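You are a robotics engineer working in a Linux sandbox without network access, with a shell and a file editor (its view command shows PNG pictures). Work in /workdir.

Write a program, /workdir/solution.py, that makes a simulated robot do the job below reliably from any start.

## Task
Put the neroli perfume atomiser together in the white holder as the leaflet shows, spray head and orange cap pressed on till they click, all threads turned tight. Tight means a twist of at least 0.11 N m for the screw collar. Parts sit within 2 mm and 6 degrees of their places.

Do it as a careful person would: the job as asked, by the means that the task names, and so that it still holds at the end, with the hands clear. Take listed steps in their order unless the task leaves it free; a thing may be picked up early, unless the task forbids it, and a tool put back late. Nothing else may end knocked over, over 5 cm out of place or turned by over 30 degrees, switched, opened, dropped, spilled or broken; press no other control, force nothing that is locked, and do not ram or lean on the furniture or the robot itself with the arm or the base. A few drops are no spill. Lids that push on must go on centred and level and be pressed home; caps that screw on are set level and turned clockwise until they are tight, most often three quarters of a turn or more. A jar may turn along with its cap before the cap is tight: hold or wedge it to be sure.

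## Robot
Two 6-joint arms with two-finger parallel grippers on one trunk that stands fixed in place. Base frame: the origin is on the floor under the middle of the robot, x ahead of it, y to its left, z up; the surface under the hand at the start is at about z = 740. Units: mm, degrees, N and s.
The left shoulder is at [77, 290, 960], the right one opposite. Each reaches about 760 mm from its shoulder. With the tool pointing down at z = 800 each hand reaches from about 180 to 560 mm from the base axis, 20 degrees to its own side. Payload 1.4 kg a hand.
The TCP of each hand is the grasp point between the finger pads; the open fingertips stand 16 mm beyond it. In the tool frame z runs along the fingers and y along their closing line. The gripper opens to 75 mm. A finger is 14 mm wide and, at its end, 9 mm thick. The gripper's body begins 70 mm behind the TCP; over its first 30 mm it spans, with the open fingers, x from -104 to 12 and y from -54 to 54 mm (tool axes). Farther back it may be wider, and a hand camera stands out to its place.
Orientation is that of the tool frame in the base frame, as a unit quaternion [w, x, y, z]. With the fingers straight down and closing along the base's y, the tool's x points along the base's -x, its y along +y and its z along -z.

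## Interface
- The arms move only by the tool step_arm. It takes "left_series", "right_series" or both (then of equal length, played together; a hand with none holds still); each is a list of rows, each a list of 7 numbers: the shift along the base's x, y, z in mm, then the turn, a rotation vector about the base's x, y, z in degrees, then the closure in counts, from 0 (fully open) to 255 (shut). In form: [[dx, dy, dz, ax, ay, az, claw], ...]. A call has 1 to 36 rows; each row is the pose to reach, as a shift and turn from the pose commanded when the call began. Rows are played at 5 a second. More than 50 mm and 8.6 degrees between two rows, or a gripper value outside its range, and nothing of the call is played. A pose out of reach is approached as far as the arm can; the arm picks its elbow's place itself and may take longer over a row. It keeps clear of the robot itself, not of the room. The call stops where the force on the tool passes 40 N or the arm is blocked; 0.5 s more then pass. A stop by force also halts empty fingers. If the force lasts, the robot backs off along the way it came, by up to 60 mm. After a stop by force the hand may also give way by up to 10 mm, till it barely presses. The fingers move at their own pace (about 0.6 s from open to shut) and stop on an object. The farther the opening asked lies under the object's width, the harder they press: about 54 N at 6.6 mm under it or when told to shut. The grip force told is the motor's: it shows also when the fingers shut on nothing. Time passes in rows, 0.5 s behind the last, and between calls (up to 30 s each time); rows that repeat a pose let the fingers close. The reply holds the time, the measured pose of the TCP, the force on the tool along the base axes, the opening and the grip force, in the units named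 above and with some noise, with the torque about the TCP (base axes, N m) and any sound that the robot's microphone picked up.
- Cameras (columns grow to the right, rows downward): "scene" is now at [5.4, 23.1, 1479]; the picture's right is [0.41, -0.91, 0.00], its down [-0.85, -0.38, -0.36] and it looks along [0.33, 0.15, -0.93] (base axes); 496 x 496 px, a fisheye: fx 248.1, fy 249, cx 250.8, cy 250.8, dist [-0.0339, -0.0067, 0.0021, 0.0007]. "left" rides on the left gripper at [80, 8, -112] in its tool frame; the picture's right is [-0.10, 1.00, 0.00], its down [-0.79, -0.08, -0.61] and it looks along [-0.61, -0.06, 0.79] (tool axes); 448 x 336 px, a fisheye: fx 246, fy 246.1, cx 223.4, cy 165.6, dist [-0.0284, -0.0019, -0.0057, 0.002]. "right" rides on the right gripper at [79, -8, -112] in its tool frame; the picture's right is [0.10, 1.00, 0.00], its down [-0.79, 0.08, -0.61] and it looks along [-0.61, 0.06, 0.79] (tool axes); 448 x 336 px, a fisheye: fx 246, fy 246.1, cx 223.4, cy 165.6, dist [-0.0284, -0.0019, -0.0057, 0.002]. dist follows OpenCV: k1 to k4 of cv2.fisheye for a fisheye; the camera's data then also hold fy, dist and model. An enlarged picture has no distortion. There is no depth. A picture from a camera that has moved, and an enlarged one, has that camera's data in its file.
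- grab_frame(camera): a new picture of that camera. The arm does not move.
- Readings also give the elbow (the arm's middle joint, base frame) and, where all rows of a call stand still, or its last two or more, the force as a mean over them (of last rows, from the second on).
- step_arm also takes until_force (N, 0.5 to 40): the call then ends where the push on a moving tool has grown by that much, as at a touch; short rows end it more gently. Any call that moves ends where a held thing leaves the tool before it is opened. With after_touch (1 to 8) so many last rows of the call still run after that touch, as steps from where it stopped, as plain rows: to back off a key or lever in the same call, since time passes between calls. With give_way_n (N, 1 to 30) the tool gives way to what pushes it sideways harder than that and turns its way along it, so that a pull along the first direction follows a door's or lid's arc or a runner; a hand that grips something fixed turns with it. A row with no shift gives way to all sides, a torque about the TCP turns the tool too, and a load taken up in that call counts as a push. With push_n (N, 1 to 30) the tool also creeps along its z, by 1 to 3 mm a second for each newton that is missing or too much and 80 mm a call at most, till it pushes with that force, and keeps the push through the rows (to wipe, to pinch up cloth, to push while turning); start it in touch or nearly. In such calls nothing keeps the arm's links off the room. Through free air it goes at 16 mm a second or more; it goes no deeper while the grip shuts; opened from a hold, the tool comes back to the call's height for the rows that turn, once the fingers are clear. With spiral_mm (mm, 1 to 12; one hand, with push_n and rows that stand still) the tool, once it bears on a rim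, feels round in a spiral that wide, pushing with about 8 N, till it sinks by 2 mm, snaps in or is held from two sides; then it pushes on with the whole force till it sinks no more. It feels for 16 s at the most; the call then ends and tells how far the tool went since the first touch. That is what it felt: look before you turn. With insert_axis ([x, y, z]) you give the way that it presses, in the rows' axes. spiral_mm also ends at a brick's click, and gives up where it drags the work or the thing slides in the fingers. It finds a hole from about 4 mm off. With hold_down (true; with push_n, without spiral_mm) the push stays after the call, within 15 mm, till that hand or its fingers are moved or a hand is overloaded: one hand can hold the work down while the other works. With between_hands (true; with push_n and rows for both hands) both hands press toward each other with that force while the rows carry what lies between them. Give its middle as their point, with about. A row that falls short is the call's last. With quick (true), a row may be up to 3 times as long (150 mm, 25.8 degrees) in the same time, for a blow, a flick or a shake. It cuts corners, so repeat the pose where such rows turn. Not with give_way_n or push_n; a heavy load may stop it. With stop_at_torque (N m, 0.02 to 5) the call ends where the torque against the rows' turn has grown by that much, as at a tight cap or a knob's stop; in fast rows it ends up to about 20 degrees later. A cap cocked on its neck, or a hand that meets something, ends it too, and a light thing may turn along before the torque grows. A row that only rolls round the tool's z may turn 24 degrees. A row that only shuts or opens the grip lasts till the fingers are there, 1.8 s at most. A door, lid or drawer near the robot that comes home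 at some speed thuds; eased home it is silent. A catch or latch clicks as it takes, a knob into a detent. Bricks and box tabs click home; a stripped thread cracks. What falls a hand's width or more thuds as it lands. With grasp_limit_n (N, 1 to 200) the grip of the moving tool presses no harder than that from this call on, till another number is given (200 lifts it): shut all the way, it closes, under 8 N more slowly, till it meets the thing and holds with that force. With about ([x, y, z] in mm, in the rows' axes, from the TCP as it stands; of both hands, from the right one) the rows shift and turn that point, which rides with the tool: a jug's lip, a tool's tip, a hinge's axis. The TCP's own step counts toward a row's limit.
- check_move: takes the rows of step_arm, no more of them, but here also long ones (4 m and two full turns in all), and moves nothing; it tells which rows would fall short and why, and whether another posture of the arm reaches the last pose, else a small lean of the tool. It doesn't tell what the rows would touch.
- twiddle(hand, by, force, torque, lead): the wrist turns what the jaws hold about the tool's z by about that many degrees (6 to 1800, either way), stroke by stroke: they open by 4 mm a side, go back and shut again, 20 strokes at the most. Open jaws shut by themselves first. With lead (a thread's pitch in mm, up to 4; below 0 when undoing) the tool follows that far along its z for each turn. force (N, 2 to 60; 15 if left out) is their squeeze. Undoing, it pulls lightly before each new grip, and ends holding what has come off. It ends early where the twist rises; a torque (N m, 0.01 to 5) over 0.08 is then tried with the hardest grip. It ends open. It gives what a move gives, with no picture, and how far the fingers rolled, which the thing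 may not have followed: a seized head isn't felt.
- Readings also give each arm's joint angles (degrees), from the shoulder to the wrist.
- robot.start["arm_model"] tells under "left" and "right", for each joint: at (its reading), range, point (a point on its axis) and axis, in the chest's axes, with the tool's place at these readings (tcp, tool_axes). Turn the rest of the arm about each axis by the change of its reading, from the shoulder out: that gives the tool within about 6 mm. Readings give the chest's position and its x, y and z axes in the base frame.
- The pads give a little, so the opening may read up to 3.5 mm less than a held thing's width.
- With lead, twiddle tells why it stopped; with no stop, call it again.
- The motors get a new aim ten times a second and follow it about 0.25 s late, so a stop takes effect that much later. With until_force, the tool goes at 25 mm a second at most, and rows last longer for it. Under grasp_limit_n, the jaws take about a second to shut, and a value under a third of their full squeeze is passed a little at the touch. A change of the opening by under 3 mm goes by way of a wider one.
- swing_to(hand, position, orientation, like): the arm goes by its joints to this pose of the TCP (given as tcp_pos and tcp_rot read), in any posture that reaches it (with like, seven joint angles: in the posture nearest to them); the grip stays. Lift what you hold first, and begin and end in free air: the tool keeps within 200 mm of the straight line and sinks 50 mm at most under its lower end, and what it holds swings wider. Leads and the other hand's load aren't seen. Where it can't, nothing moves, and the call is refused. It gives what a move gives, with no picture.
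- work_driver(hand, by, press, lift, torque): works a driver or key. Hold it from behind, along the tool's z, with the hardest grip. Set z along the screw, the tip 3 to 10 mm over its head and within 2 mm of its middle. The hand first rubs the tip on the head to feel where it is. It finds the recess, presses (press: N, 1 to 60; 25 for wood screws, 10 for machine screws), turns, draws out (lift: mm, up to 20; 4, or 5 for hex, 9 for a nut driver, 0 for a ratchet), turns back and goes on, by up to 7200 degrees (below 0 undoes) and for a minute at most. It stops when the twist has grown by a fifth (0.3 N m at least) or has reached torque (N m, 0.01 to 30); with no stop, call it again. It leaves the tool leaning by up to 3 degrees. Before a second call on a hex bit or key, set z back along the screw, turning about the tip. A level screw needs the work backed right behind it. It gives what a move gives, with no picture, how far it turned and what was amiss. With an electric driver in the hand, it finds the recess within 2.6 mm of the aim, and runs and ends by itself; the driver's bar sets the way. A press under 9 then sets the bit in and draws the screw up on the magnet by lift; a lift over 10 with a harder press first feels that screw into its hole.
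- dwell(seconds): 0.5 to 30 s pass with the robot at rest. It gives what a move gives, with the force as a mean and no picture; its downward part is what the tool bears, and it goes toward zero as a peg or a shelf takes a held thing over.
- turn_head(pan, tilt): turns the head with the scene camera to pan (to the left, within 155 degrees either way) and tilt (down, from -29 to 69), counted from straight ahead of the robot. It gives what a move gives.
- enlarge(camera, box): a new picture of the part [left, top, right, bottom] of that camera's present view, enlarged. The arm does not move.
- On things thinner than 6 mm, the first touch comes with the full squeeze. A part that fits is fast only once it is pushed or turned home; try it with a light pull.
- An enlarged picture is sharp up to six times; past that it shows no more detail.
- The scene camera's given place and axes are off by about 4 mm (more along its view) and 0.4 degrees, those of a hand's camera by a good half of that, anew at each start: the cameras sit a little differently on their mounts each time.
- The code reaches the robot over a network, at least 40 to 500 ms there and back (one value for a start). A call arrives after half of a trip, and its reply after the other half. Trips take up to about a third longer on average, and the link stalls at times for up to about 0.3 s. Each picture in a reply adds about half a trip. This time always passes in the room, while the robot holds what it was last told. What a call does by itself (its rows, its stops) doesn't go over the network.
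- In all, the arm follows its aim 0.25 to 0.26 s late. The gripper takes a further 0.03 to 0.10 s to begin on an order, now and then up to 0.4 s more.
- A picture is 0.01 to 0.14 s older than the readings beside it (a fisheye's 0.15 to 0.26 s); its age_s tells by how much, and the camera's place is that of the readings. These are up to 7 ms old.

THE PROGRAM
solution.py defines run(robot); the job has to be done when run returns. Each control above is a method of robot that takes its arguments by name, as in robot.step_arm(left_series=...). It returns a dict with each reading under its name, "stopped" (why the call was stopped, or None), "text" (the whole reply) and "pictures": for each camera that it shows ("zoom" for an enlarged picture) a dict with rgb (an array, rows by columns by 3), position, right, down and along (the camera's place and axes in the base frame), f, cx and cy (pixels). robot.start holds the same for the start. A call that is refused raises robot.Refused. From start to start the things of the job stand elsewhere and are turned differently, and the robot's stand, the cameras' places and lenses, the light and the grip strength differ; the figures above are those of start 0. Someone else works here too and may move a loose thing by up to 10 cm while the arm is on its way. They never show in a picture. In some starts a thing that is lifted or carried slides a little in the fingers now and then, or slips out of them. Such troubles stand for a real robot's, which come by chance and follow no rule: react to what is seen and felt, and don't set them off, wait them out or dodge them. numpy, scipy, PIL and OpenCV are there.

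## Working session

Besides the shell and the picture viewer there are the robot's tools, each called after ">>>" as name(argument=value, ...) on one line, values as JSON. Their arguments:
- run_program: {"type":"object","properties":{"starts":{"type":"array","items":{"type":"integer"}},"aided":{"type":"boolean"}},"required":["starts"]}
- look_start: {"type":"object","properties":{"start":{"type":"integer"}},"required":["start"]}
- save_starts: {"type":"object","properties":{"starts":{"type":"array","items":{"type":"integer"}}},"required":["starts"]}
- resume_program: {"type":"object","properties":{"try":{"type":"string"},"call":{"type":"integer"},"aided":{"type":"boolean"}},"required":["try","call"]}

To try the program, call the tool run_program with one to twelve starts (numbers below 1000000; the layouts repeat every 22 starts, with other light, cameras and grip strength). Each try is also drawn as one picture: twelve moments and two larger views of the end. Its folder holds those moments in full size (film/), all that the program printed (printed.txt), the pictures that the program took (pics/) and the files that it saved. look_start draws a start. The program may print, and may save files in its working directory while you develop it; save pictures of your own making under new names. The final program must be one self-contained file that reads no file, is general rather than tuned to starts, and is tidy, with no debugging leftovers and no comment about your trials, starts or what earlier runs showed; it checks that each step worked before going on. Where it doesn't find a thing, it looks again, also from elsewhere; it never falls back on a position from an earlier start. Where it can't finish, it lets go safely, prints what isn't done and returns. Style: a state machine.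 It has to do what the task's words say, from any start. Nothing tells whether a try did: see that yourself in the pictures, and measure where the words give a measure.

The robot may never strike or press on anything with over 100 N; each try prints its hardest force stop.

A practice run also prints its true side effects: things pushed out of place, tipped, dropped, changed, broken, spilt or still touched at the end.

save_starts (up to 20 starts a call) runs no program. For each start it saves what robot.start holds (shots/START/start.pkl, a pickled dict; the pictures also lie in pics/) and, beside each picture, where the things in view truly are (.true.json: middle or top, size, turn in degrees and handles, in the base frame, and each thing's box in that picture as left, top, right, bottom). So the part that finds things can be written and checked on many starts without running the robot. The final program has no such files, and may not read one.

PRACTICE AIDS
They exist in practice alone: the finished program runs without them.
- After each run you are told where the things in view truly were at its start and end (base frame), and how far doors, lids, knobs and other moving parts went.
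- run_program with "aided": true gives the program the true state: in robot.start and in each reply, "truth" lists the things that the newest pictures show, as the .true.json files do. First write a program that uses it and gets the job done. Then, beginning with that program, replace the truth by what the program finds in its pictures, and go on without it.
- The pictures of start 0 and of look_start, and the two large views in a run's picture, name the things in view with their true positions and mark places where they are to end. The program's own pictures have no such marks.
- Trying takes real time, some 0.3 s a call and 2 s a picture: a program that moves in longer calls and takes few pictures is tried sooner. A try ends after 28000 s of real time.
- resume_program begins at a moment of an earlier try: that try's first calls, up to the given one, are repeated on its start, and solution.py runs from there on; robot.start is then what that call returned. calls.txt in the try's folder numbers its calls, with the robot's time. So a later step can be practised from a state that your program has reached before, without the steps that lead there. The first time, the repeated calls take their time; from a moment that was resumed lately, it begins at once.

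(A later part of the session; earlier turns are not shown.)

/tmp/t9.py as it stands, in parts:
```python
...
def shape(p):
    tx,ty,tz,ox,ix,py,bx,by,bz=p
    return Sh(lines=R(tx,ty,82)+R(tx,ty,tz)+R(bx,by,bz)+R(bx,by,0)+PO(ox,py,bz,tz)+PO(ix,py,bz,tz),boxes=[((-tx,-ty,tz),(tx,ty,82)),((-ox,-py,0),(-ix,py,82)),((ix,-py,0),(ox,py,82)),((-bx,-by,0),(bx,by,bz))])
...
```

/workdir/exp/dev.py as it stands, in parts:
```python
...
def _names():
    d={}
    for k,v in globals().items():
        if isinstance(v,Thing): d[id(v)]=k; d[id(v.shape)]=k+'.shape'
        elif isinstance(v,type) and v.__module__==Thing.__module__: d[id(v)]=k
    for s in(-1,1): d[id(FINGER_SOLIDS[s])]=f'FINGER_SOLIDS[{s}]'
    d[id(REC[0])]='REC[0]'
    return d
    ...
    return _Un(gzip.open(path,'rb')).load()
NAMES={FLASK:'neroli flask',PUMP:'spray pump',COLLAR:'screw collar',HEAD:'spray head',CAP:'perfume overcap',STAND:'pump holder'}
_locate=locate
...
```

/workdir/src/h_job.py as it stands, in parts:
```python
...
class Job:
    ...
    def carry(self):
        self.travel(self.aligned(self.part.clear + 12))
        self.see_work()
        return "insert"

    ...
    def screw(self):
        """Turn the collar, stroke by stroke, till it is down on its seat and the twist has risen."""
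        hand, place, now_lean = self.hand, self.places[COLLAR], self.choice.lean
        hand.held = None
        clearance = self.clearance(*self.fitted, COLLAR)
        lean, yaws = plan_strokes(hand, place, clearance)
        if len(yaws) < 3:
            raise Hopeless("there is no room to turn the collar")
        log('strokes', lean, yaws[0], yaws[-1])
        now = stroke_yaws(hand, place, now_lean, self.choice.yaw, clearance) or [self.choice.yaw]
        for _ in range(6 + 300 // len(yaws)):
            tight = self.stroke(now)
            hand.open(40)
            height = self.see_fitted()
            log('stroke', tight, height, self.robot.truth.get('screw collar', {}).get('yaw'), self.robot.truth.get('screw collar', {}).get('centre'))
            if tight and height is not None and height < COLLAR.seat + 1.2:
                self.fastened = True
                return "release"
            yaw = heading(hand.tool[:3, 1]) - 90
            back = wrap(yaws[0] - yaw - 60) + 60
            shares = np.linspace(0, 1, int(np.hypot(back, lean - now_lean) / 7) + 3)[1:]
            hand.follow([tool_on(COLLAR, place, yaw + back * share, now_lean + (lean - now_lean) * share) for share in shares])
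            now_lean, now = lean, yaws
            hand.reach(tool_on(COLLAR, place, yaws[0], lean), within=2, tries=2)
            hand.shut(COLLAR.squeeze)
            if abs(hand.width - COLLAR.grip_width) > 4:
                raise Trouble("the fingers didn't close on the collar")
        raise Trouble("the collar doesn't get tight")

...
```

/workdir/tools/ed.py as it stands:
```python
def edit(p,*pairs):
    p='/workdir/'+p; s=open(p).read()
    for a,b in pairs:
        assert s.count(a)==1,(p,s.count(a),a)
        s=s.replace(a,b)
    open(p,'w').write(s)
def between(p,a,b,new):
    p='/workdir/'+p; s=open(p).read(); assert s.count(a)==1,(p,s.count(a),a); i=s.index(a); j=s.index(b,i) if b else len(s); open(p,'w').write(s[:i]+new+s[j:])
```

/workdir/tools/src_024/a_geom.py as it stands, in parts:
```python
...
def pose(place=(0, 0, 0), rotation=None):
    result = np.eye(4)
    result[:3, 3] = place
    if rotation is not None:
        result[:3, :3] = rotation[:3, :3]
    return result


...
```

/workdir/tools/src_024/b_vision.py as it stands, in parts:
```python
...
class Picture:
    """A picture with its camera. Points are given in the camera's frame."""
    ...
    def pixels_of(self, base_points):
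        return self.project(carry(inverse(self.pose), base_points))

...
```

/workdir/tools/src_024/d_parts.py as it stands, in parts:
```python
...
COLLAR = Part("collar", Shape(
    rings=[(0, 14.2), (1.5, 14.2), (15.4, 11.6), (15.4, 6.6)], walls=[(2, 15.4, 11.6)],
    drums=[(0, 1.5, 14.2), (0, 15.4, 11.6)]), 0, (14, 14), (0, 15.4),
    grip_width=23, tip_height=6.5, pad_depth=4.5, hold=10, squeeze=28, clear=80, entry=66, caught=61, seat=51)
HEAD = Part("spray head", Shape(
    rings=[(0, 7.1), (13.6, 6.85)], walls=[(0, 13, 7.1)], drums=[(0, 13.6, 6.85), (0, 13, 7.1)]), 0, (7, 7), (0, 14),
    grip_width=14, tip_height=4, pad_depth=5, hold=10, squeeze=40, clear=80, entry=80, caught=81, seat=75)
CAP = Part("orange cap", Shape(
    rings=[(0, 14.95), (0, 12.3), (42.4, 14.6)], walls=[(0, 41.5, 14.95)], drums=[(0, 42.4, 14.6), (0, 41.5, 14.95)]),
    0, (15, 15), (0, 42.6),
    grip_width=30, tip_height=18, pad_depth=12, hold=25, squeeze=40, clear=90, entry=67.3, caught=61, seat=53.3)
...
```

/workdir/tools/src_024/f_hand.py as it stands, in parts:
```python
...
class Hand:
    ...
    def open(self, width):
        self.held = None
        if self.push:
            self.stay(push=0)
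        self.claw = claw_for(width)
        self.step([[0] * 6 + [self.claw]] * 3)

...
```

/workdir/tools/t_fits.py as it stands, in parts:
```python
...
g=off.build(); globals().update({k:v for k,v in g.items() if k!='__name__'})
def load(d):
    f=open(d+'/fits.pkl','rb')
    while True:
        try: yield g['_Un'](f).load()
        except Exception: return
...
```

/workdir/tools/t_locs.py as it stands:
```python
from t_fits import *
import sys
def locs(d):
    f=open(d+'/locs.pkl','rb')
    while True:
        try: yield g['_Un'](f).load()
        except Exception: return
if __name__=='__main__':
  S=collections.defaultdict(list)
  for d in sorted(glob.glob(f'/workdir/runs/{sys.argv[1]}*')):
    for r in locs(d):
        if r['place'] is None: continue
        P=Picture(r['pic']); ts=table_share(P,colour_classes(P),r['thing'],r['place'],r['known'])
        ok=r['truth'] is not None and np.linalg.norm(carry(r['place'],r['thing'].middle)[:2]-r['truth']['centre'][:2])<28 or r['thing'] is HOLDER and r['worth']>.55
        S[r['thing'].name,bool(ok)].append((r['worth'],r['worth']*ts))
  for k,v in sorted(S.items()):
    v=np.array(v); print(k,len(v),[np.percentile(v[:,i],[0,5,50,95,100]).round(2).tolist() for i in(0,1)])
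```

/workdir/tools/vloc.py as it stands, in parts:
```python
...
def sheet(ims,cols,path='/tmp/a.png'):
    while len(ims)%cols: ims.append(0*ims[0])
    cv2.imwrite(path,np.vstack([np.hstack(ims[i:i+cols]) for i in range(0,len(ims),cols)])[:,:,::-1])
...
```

```bash
cd /workdir; cat src/a_geom.py src/b_vision.py; cat tools/t_fits.py | head -30; ls runs | tail -14; ls runs/025_start104 | grep -v ov_ | head -30; df -h /workdir | tail -1
```

```text
import collections
import functools
import itertools

import cv2
import numpy as np
from scipy.ndimage import maximum_filter, uniform_filter1d
from scipy.spatial import ConvexHull
from scipy.spatial.transform import Rotation

# ---------------------------------------------------------------- geometry

X, Y, Z = np.eye(3)
TABLE_Z = 740.0


def unit(v):
    v = np.asarray(v, float)
    return v / np.linalg.norm(v, axis=-1, keepdims=True)


def turn(vector):
    """Rotation matrix of a rotation vector in degrees."""
    return Rotation.from_rotvec(np.radians(vector)).as_matrix()


def turn_vector(matrix):
    return np.degrees(Rotation.from_matrix(matrix[:3, :3]).as_rotvec())


def turn_between(a, b):
    """The shortest rotation that takes direction a to direction b."""
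    a, b = unit(a), unit(b)
    axis = np.cross(a, b)
    size = np.linalg.norm(axis)
    return np.eye(3) if size < 1e-9 else turn(axis / size * np.degrees(np.arctan2(size, a @ b)))


def angle_between(a, b):
    return np.degrees(np.arccos(np.clip(unit(a) @ unit(b), -1, 1)))


def wrap(angle, period=360.0):
    return (angle + period / 2) % period - period / 2


def pose(place=(0, 0, 0), rotation=None):
    result = np.eye(4)
    result[:3, 3] = place
    if rotation is not None:
        result[:3, :3] = rotation[:3, :3]
    return result


def upright(place, yaw=0.0):
    return pose(place, turn(Z * yaw))


def heading(vector):
    return np.degrees(np.arctan2(vector[1], vector[0]))


def inverse(frame):
    return pose(-frame[:3, :3].T @ frame[:3, 3], frame[:3, :3].T)


def carry(frame, points):
    return np.asarray(points, float) @ frame[:3, :3].T + frame[:3, 3]


def twist(six):
    """The pose made of a shift (mm) and a rotation vector (degrees)."""
    return pose(six[:3], turn(six[3:]))


def twist_of(frame):
    return np.r_[frame[:3, 3], turn_vector(frame)]


def about(point, rotation):
    point = np.asarray(point, float)
    return pose(point - rotation @ point, rotation)


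def adjoint(frame):
    """Takes a small shift and turn, given in the axes that this frame is given in, to the frame's own axes."""
    back = frame[:3, :3].T
    return np.block([[back, back @ np.radians(np.cross(np.eye(3), frame[:3, 3])).T], [np.zeros((3, 3)), back]])


def raised(frame, height):
    return pose(Z * height) @ frame


def tilt_of(frame):
    return angle_between(frame[:3, 2], Z)


def stands(frame):
    return tilt_of(frame) < 20


def lies(frame):
    return 20 <= tilt_of(frame) <= 160


def facing(frame):
    """The heading of a lying thing's axis, or else of its long side."""
    return heading(frame[:3, 2 if lies(frame) else 0])


# ---------------------------------------------------------------- pictures and edge fitting

class Picture:
    """A picture with its camera. Points are given in the camera's frame."""

    def __init__(self, data):
        self.rgb = np.asarray(data["rgb"]).astype(np.float32)
        self.height, self.width = self.rgb.shape[:2]
        axes = np.array([data["right"], data["down"], data["along"]], float).T
        self.pose = pose(data["position"], Rotation.from_matrix(axes).as_matrix())
        self.focal = np.array([data["f"], data.get("fy", data["f"])], float)
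        self.centre = np.array([data["cx"], data["cy"]], float)
        self.dist = np.array(data["dist"], float) if data.get("model") == "fisheye" else None
        self.smooth = cv2.GaussianBlur(self.rgb, (0, 0), 0.8)
        self.level = cv2.GaussianBlur(self.rgb, (0, 0), 3.0) + 14.0
        self.fields = {}

    def field(self, blur):
        """Edge directions as doubled angles, with a length that saturates at clear edges."""
        if blur not in self.fields:
            gx, gy = (cv2.Sobel(self.smooth, -1, *order) / 8 / self.level for order in ((1, 0), (0, 1)))
            xx, yy, diagonal = contrast(gx) ** 2, contrast(gy) ** 2, contrast(gx + gy) ** 2
            doubled = np.dstack([xx - yy, diagonal - xx - yy]) / (xx + yy + 0.02 ** 2)[..., None]
            self.fields[blur] = cv2.GaussianBlur(doubled.astype(np.float32), (0, 0), blur)
        return self.fields[blur]

    def project(self, points):
        points = np.asarray(points, float)
        if self.dist is None:
            flat = points[..., :2] / np.maximum(points[..., 2:], 1e-3)
        else:
            radius = np.maximum(np.linalg.norm(points[..., :2], axis=-1, keepdims=True), 1e-9)
            angle = np.arctan2(radius, points[..., 2:])
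            flat = points[..., :2] / radius * angle * np.polyval(np.r_[self.dist[::-1], 1], angle ** 2)
        return flat * self.focal + self.centre

    def rays(self, pixels):
        """Directions through pixels of an enlarged (undistorted) picture."""
        flat = (np.asarray(pixels, float) - self.centre) / self.focal
        return unit(np.concatenate([flat, np.ones_like(flat[..., :1])], axis=-1))

    def holds(self, pixels, margin=3):
        return ((pixels >= margin) & (pixels <= np.array([self.width, self.height]) - 1 - margin)).all(axis=-1)

    def pixels_of(self, base_points):
        return self.project(carry(inverse(self.pose), base_points))

    def on_level(self, pixels, z):
        """Where the rays through these pixels meet the height z, in the base frame."""
        rays = self.rays(pixels) @ self.pose[:3, :3].T
        return self.pose[:3, 3] + rays * (z - self.pose[2, 3]) / rays[..., 2:]

    @staticmethod
    def sample(image, pixels):
        pixels = np.asarray(pixels, np.float32)
        return cv2.remap(image, pixels[..., 0], pixels[..., 1], cv2.INTER_LINEAR, borderMode=cv2.BORDER_REPLICATE)


class Shape:
    """A rigid thing as straight edges, rounded blocks, and rings and walls about its z axis; its solids hide edges.

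    Borders are straight edges that run anticlockwise round a whiter patch.
    """

    def __init__(self, borders=(), lines=(), rounded=(), rings=(), walls=(), boxes=(), drums=(), hulls=()):
        self.lines = [(np.array(a, float), np.array(b, float)) for a, b in (*borders, *lines)]
        self.border_count = len(borders)
        self.rounded, self.rings, self.walls, self.drums = list(rounded), list(rings), list(walls), list(drums)
        self.hulls = list(hulls)
        for low, high in boxes:
            self.hulls.append(np.c_[np.r_[np.eye(3), -np.eye(3)], np.r_[-np.array(high), low]])

    def edges(self, eye, step):
        """Points, directions and edge numbers of all edges, seen from the eye."""
        lines = list(self.lines)
        for low, high, radius in self.rounded:
            middle, core = np.add(low, high) / 2, np.subtract(high, low) / 2 - radius
            for out in map(np.array, itertools.product((-1, 0, 1), repeat=3)):
                if np.abs(out).sum() == 2:
                    along = core * (out == 0)
                    normal = unit(np.cross(along, eye - middle - out * core))
                    normal *= np.sign(normal @ out)
                    if (normal * out >= 0).all():
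                        point = middle + out * core + radius * normal
                        lines.append((point - along, point + along))
        reach = np.hypot(eye[0], eye[1])
        for low, high, radius in self.walls:
            if reach > radius:
                for side in (-1, 1):
                    angle = np.arctan2(eye[1], eye[0]) + side * np.arccos(radius / reach)
                    foot = radius * np.array([np.cos(angle), np.sin(angle), 0])
                    lines.append((foot + low * Z, foot + high * Z))
        points, directions = [], []
        for a, b in lines:
            count = max(2, int(np.linalg.norm(b - a) / step))
            points.append(a + np.outer((np.arange(count) + 0.5) / count, b - a))
            directions.append(np.tile(unit(b - a), (count, 1)))
        for height, radius in self.rings:
            angle = np.linspace(0, 2 * np.pi, max(12, int(2 * np.pi * radius / step)), endpoint=False)
            points.append(np.c_[radius * np.cos(angle), radius * np.sin(angle), np.full_like(angle, height)])
            directions.append(np.c_[-np.sin(angle), np.cos(angle), 0 * angle])
        numbers = np.concatenate([np.full(len(p), k) for k, p in enumerate(points)])
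        return np.concatenate(points), np.concatenate(directions), numbers

    def hides(self, eye, points, grow):
        """Which of the points lie behind this thing's solids, each grown by so many mm."""
        hidden = np.zeros(len(points), bool)
        way = points - eye + 1e-9
        for planes in self.hulls:
            speed = way @ planes[:, :3].T
            meet = (grow - planes[:, 3] - planes[:, :3] @ eye) / speed
            enter = np.where(speed < 0, meet, 0).max(axis=1)
            leave = np.where(speed > 0, meet, 1).min(axis=1)
            hidden |= np.maximum(enter, 0) < np.minimum(leave, 1)
        for low, high, radius in self.drums:
            a = (way[:, :2] ** 2).sum(axis=1)
            b = way[:, :2] @ eye[:2]
            root = np.sqrt(np.maximum(b * b - a * (eye[:2] @ eye[:2] - (radius + grow) ** 2), 0))
            ends = (np.array([[low - grow], [high + grow]]) - eye[2]) / way[:, 2]
            enter = np.maximum((-b - root) / a, ends.min(axis=0))
            leave = np.minimum((-b + root) / a, ends.max(axis=0))
            hidden |= np.maximum(enter, 0) < np.minimum(leave, 1)
        return hidden


def rectangle(half_x, half_y, z):
    corners = [(half_x, half_y, z), (-half_x, half_y, z), (-half_x, -half_y, z), (half_x, -half_y, z)]
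    return [(corners[k], corners[(k + 1) % 4]) for k in range(4)]


def posts(half_x, half_y, low, high):
    return [((x, y, low), (x, y, high)) for x in (-half_x, half_x) for y in (-half_y, half_y)]


def visible_edges(picture, shape, frame, blockers=(), spacing=3.0):
    """The shape's edge points that the picture shows, with their pixels, normals and edge numbers."""
    eye = inverse(frame)[:3, 3]
    points, directions, numbers = shape.edges(eye, spacing * np.linalg.norm(eye) / picture.focal[0])
    seen = carry(frame, points)
    pixels = picture.project(seen)
    along = picture.project(carry(frame, points + 0.05 * directions)) - pixels
    keep = picture.holds(pixels) & (seen[:, 2] > 10) & ~shape.hides(eye, points, -0.06)
    for other, other_frame, grow in blockers:
        back = inverse(other_frame)
        keep &= ~other.hides(back[:3, 3], carry(back, seen), grow)
    normals = unit(np.c_[along[:, 1], -along[:, 0]] + 1e-12)
    return points[keep], pixels[keep], normals[keep], numbers[keep]


def contrast(change):
    """Size of a relative change of colour; a change of hue counts more than one of shade."""
    shade = change.mean(axis=-1)
    return np.sqrt(shade ** 2 + 3.0 * ((change - shade[..., None]) ** 2).sum(axis=-1))


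def edge_profiles(picture, shape, pixels, normals, numbers, reach):
    """Edge strength across each edge point, in steps of half a pixel, averaged along the edge."""
    offsets = np.arange(-2 * reach - 2, 2 * reach + 3) / 2
    grid = pixels[:, None] + normals[:, None] * offsets[None, :, None]
    colours = picture.sample(picture.smooth, grid)
    change = (colours[:, 2:] - colours[:, :-2]) / picture.sample(picture.level, grid)[:, 1:-1]
    runs = np.flatnonzero((np.diff(numbers) != 0) | (np.linalg.norm(np.diff(pixels, axis=0), axis=1) > 8)) + 1
    change = np.concatenate([uniform_filter1d(part, 3, axis=0, mode="nearest") for part in np.split(change, runs)])
    wrong_way = (numbers < shape.border_count)[:, None] & (change[..., 2] < 0)
    return offsets[1:-1], np.where(wrong_way, 0, contrast(change))


def match_edges(picture, shape, pixels, normals, numbers, reach):
    """Offset of the likeliest edge from each point, and a weight for it."""
    offsets, strength = edge_profiles(picture, shape, pixels, normals, numbers, reach)
    before, middle, after = strength[:, :-2], strength[:, 1:-1], strength[:, 2:]
    worth = np.where((middle >= before) & (middle > after), middle / (middle + 0.05), 0)
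    best = (worth * np.exp(-(offsets[1:-1] / (reach + 1)) ** 2)).argmax(axis=1)
    row = np.arange(len(best))
    a, b, c = before[row, best], middle[row, best], after[row, best]
    fine = np.clip(0.5 * (c - a) / np.maximum(2 * b - a - c, 1e-6), -0.5, 0.5)
    weight = np.where(worth[row, best] > 0, b ** 2 / (b ** 2 + 0.025 ** 2), 0)
    return offsets[1:-1][best] + 0.5 * fine, weight


class Fit:
    """A shape's pose in a camera's frame, the share of its edges found there, and the pose's information."""

    def __init__(self, frame, support=0.0, count=0, information=None):
        self.frame, self.support, self.count, self.information = frame, support, count, information


def fit_shape(pictures, shape, frame, prior, blockers=(), reaches=(8, 5, 3, 2, 2)):
    """Fit a shape to the edges in pictures from one place; prior(frame) gives residuals in sigmas."""
    nudges = [twist(step) for step in np.eye(6) * 1e-3]
    damping = np.diag([1e-6] * 5 + [1e-6 if shape.lines else 1e6])
    result = Fit(frame)
    for reach in reaches:
        sets = []
        for picture in pictures:
            points, pixels, normals, numbers = visible_edges(picture, shape, frame, blockers)
            if len(points) > 3:
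                offsets, weight = match_edges(picture, shape, pixels, normals, numbers, reach)
                sets.append((picture, points, pixels + normals * offsets[:, None], normals, weight))
        if not sets:
            return Fit(frame)
        found = np.concatenate([entry[4] for entry in sets])

        def misses(candidate):
            return np.concatenate([((picture.project(carry(candidate, points)) - targets) * normals).sum(axis=1)
                                   for picture, points, targets, normals, _ in sets])

        for _ in range(4):
            miss, pull = misses(frame), prior(frame)
            slope = np.array([misses(frame @ nudge) - miss for nudge in nudges]).T * 1e3
            slope[:, 5] *= bool(shape.lines)
            pull_slope = np.array([prior(frame @ nudge) - pull for nudge in nudges]).T * 1e3
            weight = found / (1 + (miss / (0.3 * reach)) ** 2) ** 2 / max(1.0, found.sum() / 30)
            information = slope.T @ (slope * weight[:, None])
            step = np.linalg.solve(information + pull_slope.T @ pull_slope + damping,
                                   -slope.T @ (weight * miss) - pull_slope.T @ pull)
            frame = frame @ twist(step)
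        support = float((found * (np.abs(misses(frame)) < 1.0)).mean())
        result = Fit(frame, support, len(found), information)
    return result


def near(frame, spread):
    """A prior that keeps a pose near this one, with a covariance in its own axes (mm and degrees)."""
    back, scale = inverse(frame), np.linalg.inv(np.linalg.cholesky(spread))
    return lambda candidate: scale @ twist_of(back @ candidate)


def variances(*sigmas):
    return np.diag(np.square(sigmas, dtype=float))


def search_shape(picture, shape, frames, window, blockers=(), count=4, blur=1.5):
    """Slide the shape, in each of these poses, across the picture by up to window mm; the best poses first."""
    found = []
    field = picture.field(blur)
    for frame in frames:
        points, pixels, normals, _ = visible_edges(picture, shape, frame, blockers, spacing=2.0)
        if len(points) < 8:
            continue
        middle = carry(frame, points.mean(axis=0))
        span = int(window * picture.focal[0] / np.linalg.norm(middle)) + 1
        cells = np.round(pixels).astype(int)
        low, high = cells.min(axis=0), cells.max(axis=0) + 1
        template = np.zeros((*(high - low)[::-1], 2), np.float32)
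        template[cells[:, 1] - low[1], cells[:, 0] - low[0]] = np.c_[
            normals[:, 0] ** 2 - normals[:, 1] ** 2, 2 * normals[:, 0] * normals[:, 1]]
        padded = cv2.copyMakeBorder(field, span, span, span, span, cv2.BORDER_CONSTANT)
        score = cv2.matchTemplate(padded[low[1]:high[1] + 2 * span, low[0]:high[0] + 2 * span], template, cv2.TM_CCORR)
        score /= len(points)
        peaks = np.argwhere(score == maximum_filter(score, 9))
        for row, column in peaks[np.argsort(-score[peaks[:, 0], peaks[:, 1]])[:count]]:
            ray = picture.rays(picture.project(middle) + (column - span, row - span))
            found.append((score[row, column], pose(ray * np.linalg.norm(middle) - middle) @ frame))
    found.sort(key=lambda entry: -entry[0])
    return [frame for _, frame in found[:count]]


import off,glob,numpy as np,collections
g=off.build(); globals().update({k:v for k,v in g.items() if k!='__name__'})
def load(d):
    f=open(d+'/fits.pkl','rb')
    while True:
        try: yield g['_Un'](f).load()
        except Exception: return
T={t.name:t for t in PARTS+[HOLDER,STAND]}
best_fit0=g['_best_fit']
024_start94
024_start95
024_start96
024_start97
025_start100
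025_start101
025_start102
025_start103
025_start104
025_start105
025_start106
025_start107
025_start110
025_start113
calls.txt
ck_026_plan.pk
ck_076_plan.pk
ck_115_plan.pk
ck_158_plan.pk
ck_211_plan.pk
ck_255_plan.pk
ck_260_plan.pk
ck_263_plan.pk
ck_266_plan.pk
ck_315_plan.pk
ck_379_plan.pk
ck_443_plan.pk
ck_528_plan.pk
ck_532_plan.pk
ck_566_plan.pk
ck_570_plan.pk
ck_604_plan.pk
ck_609_plan.pk
ck_643_plan.pk
ck_647_plan.pk
ck_680_plan.pk
ck_684_plan.pk
ck_719_plan.pk
ck_723_plan.pk
ck_758_plan.pk
ck_762_plan.pk
ck_796_plan.pk
ck_800_plan.pk
ck_835_plan.pk
/dev/vda        252G   14G   68G  18% /
```

```bash
cd /workdir; ls -la runs/025_start104/*.pkl; cat > /tmp/t.py <<'E'
from t_fits import *
f=open('/workdir/runs/025_start104/locs.pkl','rb')
r=g['_Un'](f).load(); print(r.keys())
E
tools/py /tmp/t.py; cat /tmp/v2.py; cat tools/vloc.py; cat src/c_arm.py src/i_run.py; cat tools/off.py
```

```text
-rw-r--r-- 1 agent agent  65311116 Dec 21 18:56 runs/025_start104/fits.pkl
-rw-r--r-- 1 agent agent 130547140 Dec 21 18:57 runs/025_start104/locs.pkl
-rw-r--r-- 1 agent agent   2396389 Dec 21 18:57 runs/025_start104/rec.pkl
dict_keys(['n', 'thing', 'middle', 'known', 'place', 'worth', 'truth', 'args', 'pic'])
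from vloc import *
want=[('104',110),('104',248),('104',531),('104',534),('105',128),('105',135),('105',182),('105',193),('106',528),('106',740),('113',72),('113',66)]
ims=[]
for s,n in want:
    for r in locs(f'/workdir/runs/025_start{s}'):
        if r['n']==n: ims.append(show(r,txt=s)); break
sheet(ims,4)
from t_locs import *
import cv2
def show(r,place=None,txt=''):
    P=Picture(r['pic']); im=(255*(P.rgb/255.)**0.7).astype(np.uint8).copy()
    place=r['place'] if place is None else place
    if place is not None:
        for u,v in visible_edges(P,r['thing'].shape,inverse(P.pose)@place,[],spacing=4)[1]: cv2.circle(im,(int(u*16),int(v*16)),10,(0,255,0),-1,cv2.LINE_AA,4)
    if P.width==448: im=im[::-1,::-1].copy()
    im=cv2.resize(im,(400,400)); cv2.putText(im,f"{r['n']} {r['worth']:.2f} {txt}",(3,20),0,.6,(255,255,0),2)
    return im
def sheet(ims,cols,path='/tmp/a.png'):
    while len(ims)%cols: ims.append(0*ims[0])
    cv2.imwrite(path,np.vstack([np.hstack(ims[i:i+cols]) for i in range(0,len(ims),cols)])[:,:,::-1])
if __name__=='__main__':
  ims=[]
  for s in (90,93,97):
    k=0
    for r in locs(f'/workdir/runs/024_start{s}'):
        if r['thing'] is FLASK and r['truth'] and r['truth']['tilt']>30 and np.linalg.norm(r['middle'][:2]-r['truth']['centre'][:2])<45 and r['place'] is not None and lies(r['place']) and k<4:
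            k+=1; ims.append(show(r,txt=str(s)))
  sheet(ims,4)
# ---------------------------------------------------------------- the arm's geometry

SIDES = {"left": 1, "right": -1}
UPPER_ARM, FOREARM, WRIST_LINK, HAND_LENGTH, TCP_OFFSET = 264.0, 252.2, 74.0, 166.3, 44.0
FOREARM_KINK = 13.76
# The plate that the arms stand on, with the margin that they keep from it.
PLATE_FRONT, PLATE_HALF_WIDTH, PLATE_TOP = 182.0, 450.0, 866.0
FINGERS_DOWN = np.diag([-1.0, 1.0, -1.0])


def arm_base(side):
    return np.array([60.0, 300.0 * SIDES[side], 960.0])


def hand_axes(yaw, lean=0.0):
    """Fingers down with the camera on the near side, leaning away from it by lean degrees."""
    return turn(Z * yaw) @ turn(-Y * lean) @ FINGERS_DOWN


def posture(side, tool):
    """The arm's joints for a tool pose: their points and axes, and the room left to the nearest limit."""
    base = arm_base(side)
    x_axis, z_axis = tool[:3, 0], tool[:3, 2]
    wrist = tool[:3, 3] - HAND_LENGTH * z_axis - TCP_OFFSET * x_axis
    out = unit((wrist - base) * (1, 1, 0))
    across = np.cross(Z, out)
    link = unit(z_axis - (z_axis @ across) * across + 1e-9)
    shoulder, hinge = base + 20 * out, wrist - WRIST_LINK * link
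    span = np.linalg.norm(hinge - shoulder)
    bend = np.arccos(np.clip((span ** 2 - UPPER_ARM ** 2 - FOREARM ** 2) / (2 * UPPER_ARM * FOREARM), -1, 1))
    upper = (np.arctan2((hinge - shoulder) @ out, (hinge - shoulder)[2])
             - np.arctan2(FOREARM * np.sin(bend), UPPER_ARM + FOREARM * np.cos(bend)))
    elbow = shoulder + UPPER_ARM * (np.sin(upper) * out + np.cos(upper) * Z)
    swivel = np.cross(across, link)
    pitch = wrap(np.degrees(np.arctan2(link @ out, link[2]) - upper - bend) - FOREARM_KINK)
    sideways = np.degrees(np.arcsin(np.clip(z_axis @ across, -1, 1)))
    roll = np.degrees(np.arctan2(np.cross(swivel, x_axis) @ z_axis, swivel @ x_axis))
    room = min(UPPER_ARM + FOREARM - span, span - 120, 2 * (88 - abs(pitch)), 88 - abs(sideways), 112 - abs(roll))
    return (np.array([base, shoulder, elbow, hinge, wrist, wrist]),
            np.array([Z, across, across, across, swivel, z_axis]), room)


def eased(side, tool, then=lambda tool: tool):
    """The pose that follows from this one, tipped to or from the arm's base and drawn in as far as the arm needs."""
    out = unit((tool[:3, 3] - arm_base(side)) * (1, 1, 0))
    options = []
    for tip, pull in sorted(itertools.product(range(-36, 37, 6), range(0, 121, 12)), key=lambda pair: np.hypot(2 * pair[0], pair[1])):
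        tipped = about(tool[:3, 3], turn(np.cross(out, Z) * tip)) @ tool
        if not tip or angle_between(tipped[:3, 2], -Z) < 50:
            options.append(pose(-pull * out) @ then(tipped))
            if posture(side, options[-1])[2] > 10:
                break
    return max(options, key=lambda option: posture(side, option)[2])


def way_up(side, tool, height):
    """Two poses that lead up from this one: straight as far as the arm reaches, and then eased to the full height."""
    straight = itertools.takewhile(lambda rise: posture(side, raised(tool, rise))[2] > 4, np.linspace(0, height, 9))
    rise = max(straight, default=0)
    return [raised(tool, rise), raised(tool, rise) if rise == height else eased(side, raised(tool, height))]


def arm_blocks(side, tool):
    """Convex blocks that hold the arm's links and its hand, as their corners."""
    cube = 60 * np.array(list(itertools.product((-1, 1), repeat=3)))
    points = [arm_base(side) - 80 * Z, *posture(side, tool)[0][1:5], *carry(tool, [(-50, 0, -80), (50, 0, -100), (0, 0, -25)])]
    return [np.r_[a + cube, b + cube] for a, b in zip(points, points[1:])]


def joint_effects(side, tool):
    """Shift (mm) and turn (degrees) of the tool for one degree of each joint, as columns."""
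    points, axes, _ = posture(side, tool)
    return np.r_[np.radians(np.cross(axes, tool[:3, 3] - points)).T, axes.T]


def with_joints_turned(side, tool, angles):
    points, axes, _ = posture(side, tool)
    for point, axis, angle in zip(points[::-1], axes[::-1], angles[::-1]):
        tool = about(point, turn(axis * angle)) @ tool
    return tool


def joint_turns(joints, start, end):
    """The turns of the joints, with these effects, that lead from one pose to another nearby."""
    change = np.r_[end[:3, 3] - start[:3, 3], turn_vector(end[:3, :3] @ start[:3, :3].T)]
    return np.linalg.solve(joints.T @ joints + 0.01 * np.eye(6), joints.T @ change)


def run(robot):
    job, state = Job(robot), "start"
    while state:
        try:
            state = getattr(job, state)()
        except Exception as trouble:
            print(f"{state}: {trouble}")
            state = "give_up" if job.retreats or isinstance(trouble, Hopeless) or not job.todo else "regain"
# offline: load a dev build + checkpoint
import numpy as np, os, sys
def build(run='exp/r1.py'):
    import glob
    src=''.join(open(f).read()+'\n\n' for f in sorted(glob.glob('/workdir/src/[a-h]_*.py'))+['/workdir/exp/dev.py','/workdir/'+run])
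    g={'__name__':'sol'}; os.makedirs('/tmp/off',exist_ok=True); os.chdir('/tmp/off'); exec(compile(src,'sol','exec'),g)
    class R: n=0; truth={}; tag=None
    g['REC'][0]=R(); return g
```

```bash
cd /workdir; cat > /tmp/t.py <<'E'
from vloc import *
for s in (100,101,102,103,104,105,106,107,110,113):
    C=collections.Counter()
    for r in locs(f'/workdir/runs/025_start{s}'):
        t=r['truth']
        if t and r['args'][0] and np.linalg.norm(r['middle'][:2]-t['centre'][:2])<40:
            C[r['thing'].name, 'hand' if r['pic']['rgb'].shape[1]==448 else 'head', int(round(t['tilt']/10)*10)]+=1
    print(s,dict(C))
E
tools/py /tmp/t.py; cat tools/nar.py; cat tools/t_fallen.py tools/mk_fallen.py
```

```text
100 {}
101 {}
102 {}
103 {}
104 {}
105 {}
106 {}
107 {}
110 {}
113 {}
# narrative of a run: tools/py tools/nar.py 025_start101 from to [f]
import sys,re
d=sys.argv[1]; a=int(sys.argv[2]) if len(sys.argv)>2 else 0; b=int(sys.argv[3]) if len(sys.argv)>3 else 9999; fits=len(sys.argv)>4
n=0; part=''; line=''
def num(m): return f'{float(m.group(0)):.1f}'.rstrip('0').rstrip('.') if abs(float(m.group(0)))>=1 else f'{float(m.group(0)):.2f}'
def sq(s):
    s=re.sub(r'np\.float64\(([^)]*)\)',r'\1',s); s=s.replace('array','').replace('Grip(yaw=','G(').replace('lean=','').replace(', shallow=False','').replace('shallow=True','sh')
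    s=re.sub(r'-?\d+\.\d+',num,s); s=re.sub(r'\s+',' ',s).replace('[ ','[').replace(' ]',']').replace('. ',' ').replace('.]',']').replace(',','')
    return s.strip()
for l in open(f'/workdir/runs/{d}/log.txt'):
    m=re.match(r'== (\d+) (\w+) (.*?) t=',l)
    if m:
        n=int(m[1]); part=m[3]
        if a<=n<=b: line+=f' {m[2]}@{n}'
        continue
    if not a<=n<=b or re.match(r'  \d+ [lr] ',l): continue
    if re.match(r'  \d+ fit ',l):
        if not fits: continue
        l=re.sub(r' sig=.*dist=',' r',l)
    if re.match(r'  \d+ locate ',l):
        if f'locate {part} at' not in l: continue
        w=re.search(r'(?:\)|None) (\d\.\d\d) ',l)
        if w and float(w[1])<.3: line+='.'; continue
        l=re.sub(r'locate .*? at \[.*?\] ->','loc',l)
    if l.startswith(('clearing None','at grasp','hover','stroke')) and not fits: continue
    print(line.strip()+' | '+sq(l) if line else '   '+sq(l)); line=''
print(line)
from vloc import *
import pickle,time
R=pickle.load(open('/workdir/tools/fallen.pkl','rb'))

ims=[]
for r in R:
    P=Picture(r['pic']); part=T[r['thing']]; known={T[k]:v for k,v in r['known'].items()}
    t0=time.time(); place,worth=g['_locate_part'](P,part,r['middle'],known,True)
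    t=r['truth']
    print(r['run'],r['n'],r['thing'],P.width,f'{worth:.2f}',None if place is None else (carry(place,part.middle)-t['centre'],round(tilt_of(place)),round(facing(place))),t['tilt'],f'{time.time()-t0:.1f}s')
    ims.append(cv2.resize(show(dict(pic=r['pic'],place=place,thing=part,n=r['n'],worth=worth),txt=r['run'][-2:]),(270,270),interpolation=cv2.INTER_AREA))
sheet(ims,6)
# collect pictures of fallen parts (with truth) from the runs
from t_locs import *
import pickle
out=[];seen=collections.Counter()
for d in sorted(glob.glob('/workdir/runs/02[0-9]_*')+glob.glob('/workdir/runs/03[0-9]_*')):
    import os
    if not os.path.exists(d+'/locs.pkl'): continue
    last=None
    for r in locs(d):
        t=r['truth']
        if t and r['thing'] in PARTS and t['tilt']>30 and np.linalg.norm(r['middle'][:2]-t['centre'][:2])<50 and r['n']!=last:
            last=r['n']; key=(d,r['thing'].name,tuple(np.round(np.array(t['centre'])/8)),r['pic']['rgb'].shape[0])
            seen[key]+=1
            if seen[key]<=(4 if key[3]==448 else 1):
                out.append(dict(run=d[14:],n=r['n'],thing=r['thing'].name,middle=r['middle'],known={k.name:v for k,v in r['known'].items()},truth=t,pic=r['pic']))
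pickle.dump(out,open('/workdir/tools/fallen.pkl','wb')); print(len(out),collections.Counter((r['thing'],r['pic']['rgb'].shape[0]) for r in out))
```

```bash
cd /workdir; cat > /tmp/t.py <<'E'
from vloc import *
k=0
for r in locs('/workdir/runs/025_start104'):
    k+=1
    if k<4 or k%60==0: print(r['n'],r['thing'].name,r['args'][:1],r['truth'],r['middle'])
print(k)
import inspect; print(locs)
E
tools/py /tmp/t.py; ls /tmp/*.py | head -50; cat tools/py
```

```text
17 pump stand (False,) {'name': 'pump holder', 'centre': [477.0, -225.0, 781.0], 'size': [64.0, 64.0, 82.0], 'yaw': -148.0, 'tilt': 0, 'foot_top_z': [740.0, 822.0]} [ 476. -226.  782.]
18 flask (False,) {'name': 'neroli flask', 'centre': [425.0, -421.0, 780.0], 'size': [44.0, 30.0, 81.0], 'yaw': 61.0, 'tilt': 0, 'foot_top_z': [740.0, 821.0]} [ 648. -132.  782.]
19 flask (False,) {'name': 'neroli flask', 'centre': [425.0, -421.0, 780.0], 'size': [44.0, 30.0, 81.0], 'yaw': 61.0, 'tilt': 0, 'foot_top_z': [740.0, 821.0]} [ 596. -186.  782.]
8
<function locs at 0x7f8827bb0540>
/tmp/a.py
/tmp/c1.py
/tmp/c2.py
/tmp/c3.py
/tmp/db.py
/tmp/e.py
/tmp/e1.py
/tmp/e2.py
/tmp/f.py
/tmp/fing.py
/tmp/g.py
/tmp/k.py
/tmp/lay.py
/tmp/p.py
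/tmp/q.py
/tmp/t.py
/tmp/t1.py
/tmp/t2.py
/tmp/t3.py
/tmp/t4.py
/tmp/t5.py
/tmp/t6.py
/tmp/t7.py
/tmp/t8.py
/tmp/t9.py
/tmp/v.py
/tmp/v1.py
/tmp/v2.py
#!/bin/bash
PYTHONPATH=$PYTHONPATH:/workdir/tools:/workdir/exp:/workdir/src:/workdir exec python3 "$@"
```

```bash
cd /workdir; tools/py - <<'E'
from ed import *
edit('exp/dev.py',("if isinstance(v,Thing): d","if k.startswith('_'): continue\n        if isinstance(v,Thing): d"))
edit('tools/t_locs.py',("def locs(d):\n","def locs(d):\n    g['_LAST']=[CAP,CAP,COLLAR,CAP,HEAD][int(d.split('start')[-1])%5]\n"))
edit('tools/t_fits.py',("def load(d):\n","def load(d):\n    g['_LAST']=[CAP,CAP,COLLAR,CAP,HEAD][int(d.split('start')[-1])%5]\n"))
E
cat > /tmp/t.py <<'E'
from vloc import *
for s in (100,101,102,103,104,105,106,107,110,113):
    C=collections.Counter()
    for r in locs(f'/workdir/runs/025_start{s}'):
        t=r['truth']
        if t and r['args'][0] and np.linalg.norm(r['middle'][:2]-t['centre'][:2])<40:
            C[r['thing'].name[:6], 'H' if r['pic']['rgb'].shape[1]==448 else 'S', int(round(t['tilt']/10)*10)]+=1
    print(s,' '.join(f'{a}/{b}/{c}:{n}' for (a,b,c),n in C.items()))
E
tools/py /tmp/t.py; tools/py /tmp/v2.py
```

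```text
100 flask/S/0:2 flask/H/0:2 orange/S/0:1 orange/H/0:1
101 flask/S/90:3 flask/H/90:4 flask/S/0:1 flask/H/0:1 spray /S/180:3 spray /H/180:6
102 flask/S/90:1 flask/H/90:1 flask/S/0:1 flask/H/0:1 collar/S/0:2 collar/H/0:2
103 flask/S/0:2 flask/H/0:2 pump/S/90:1 pump/H/90:1 orange/S/0:1 orange/H/0:1
104 flask/S/90:4 flask/H/90:4 flask/S/0:2 flask/H/0:2 flask/S/70:1 collar/S/0:13 flask/H/70:3 collar/H/0:16
105 flask/S/90:2 flask/H/90:4 flask/S/180:4 flask/H/180:5 pump/S/80:2 pump/H/80:3
106 flask/S/90:2 flask/H/90:2 flask/S/0:1 flask/H/0:1 spray /S/90:3 spray /H/90:3
107 flask/S/90:1 flask/H/90:1 flask/S/0:1 flask/H/0:1 collar/S/180:3 collar/H/180:2 collar/S/100:13 collar/H/100:13
110 flask/S/90:2 flask/H/90:2 flask/S/0:1 flask/H/0:1 collar/S/0:1 collar/H/0:1 spray /S/0:1 spray /H/0:1 orange/S/180:1 orange/H/180:3
113 flask/S/90:9 pump/S/0:12 flask/H/90:12 flask/S/0:1 flask/H/0:1 pump/S/80:13 pump/H/80:12 orange/S/90:2 orange/H/90:2 orange/S/0:1 orange/H/0:1
```

View /tmp/a.png

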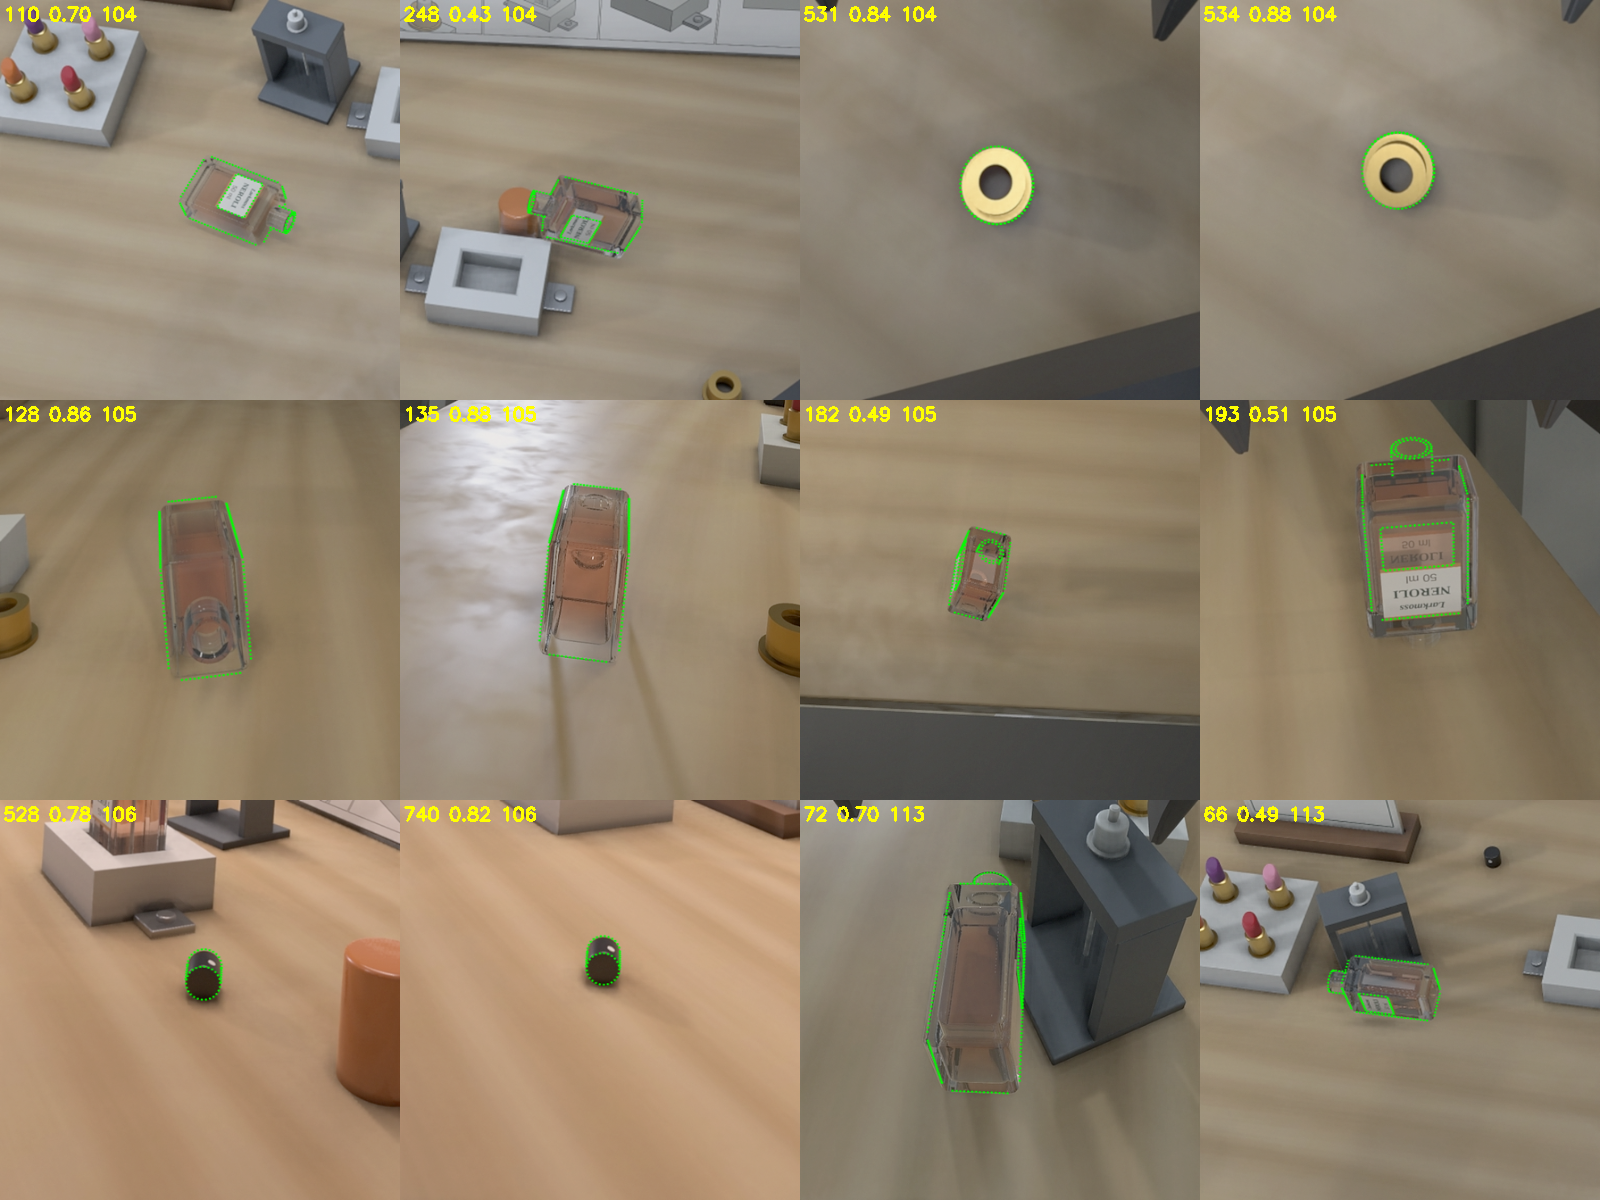

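```bash
cd /workdir
grep -n "holder isn't seen" runs/02[3-5]_*/log.txt | awk -F: '{print $1}' | uniq -c; for s in 104 103 105; do grep -B6 "holder isn't seen" runs/025_start$s/log.txt | grep "fit white" | cut -c1-150; done
```

```text
      1 runs/023_start83/log.txt
      1 runs/025_start103/log.txt
      3 runs/025_start104/log.txt
      1 runs/025_start105/log.txt
  466 fit white holder s=0.00 n=0 d=[0. 0. 0. 0. 0. 0.] sig=[1.7 1.7 1.5 0.4 0.4 0.4] f=642 dist=239
  466 fit white holder s=0.00 n=0 d=[0. 0. 0. 0. 0. 0.] sig=[3.2 3.2 2.9 0.5 0.5 0.5] f=642 dist=239
  471 fit white holder s=0.00 n=0 d=[0. 0. 0. 0. 0. 0.] sig=[1.7 1.7 1.5 0.4 0.4 0.4] f=642 dist=239
  471 fit white holder s=0.00 n=0 d=[0. 0. 0. 0. 0. 0.] sig=[3.2 3.2 2.9 0.5 0.5 0.5] f=642 dist=239
  476 fit white holder s=0.00 n=0 d=[0. 0. 0. 0. 0. 0.] sig=[1.7 1.7 1.5 0.4 0.4 0.4] f=639 dist=238
  476 fit white holder s=0.00 n=0 d=[0. 0. 0. 0. 0. 0.] sig=[3.2 3.2 2.9 0.5 0.5 0.5] f=639 dist=238
  333 fit white holder s=0.30 n=218 d=[0.  0.2 0.1 0.  0.  0. ] sig=[1.  1.  0.9 0.4 0.3 0.3] f=921 dist=240
  333 fit white holder s=0.33 n=216 d=[ 0.   0.2  2.   0.  -0.   0.1] sig=[2.8 2.8 2.7 0.5 0.5 0.5] f=921 dist=240
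```

```bash
cd /workdir; cat > /tmp/t.py <<'E'
from vloc import *
ims=[]
def crop(r,half=26):
    P=Picture(r['pic']); c=np.array(r['truth']['centre'],float)
    if r['place'] is not None: c=carry(r['place'],r['thing'].middle)
    u,v=P.pixels_of(c); h=half*P.focal[0]/np.linalg.norm(c-P.pose[:3,3])
    im=cv2.getRectSubPix((255*(P.rgb/255.)**0.55).astype(np.uint8),(int(2*h),int(2*h)),(float(u),float(v)))
    if P.width==448: im=im[::-1,::-1].copy()
    im=cv2.resize(im,(200,200),interpolation=cv2.INTER_CUBIC); cv2.putText(im,f"{r['n']} t{r['truth']['tilt']} {int(2*h)}px",(3,14),0,.45,(0,0,255),1); return im
for s,name,half,mx in((101,'spray head',14,8),(106,'spray head',14,6),(110,'spray head',14,2),(107,'screw collar',22,8),(110,'orange cap',34,4),(113,'orange cap',34,4)):
    k=0
    for r in locs(f'/workdir/runs/025_start{s}'):
        t=r['truth']
        if t and r['thing'].name.endswith(name[-5:]) and r['args'][0] and np.linalg.norm(r['middle'][:2]-t['centre'][:2])<40 and k<mx:
            k+=1; ims.append(crop(r,half))
sheet(ims,8)
E
tools/py /tmp/t.py
```

```text
(no output)
```

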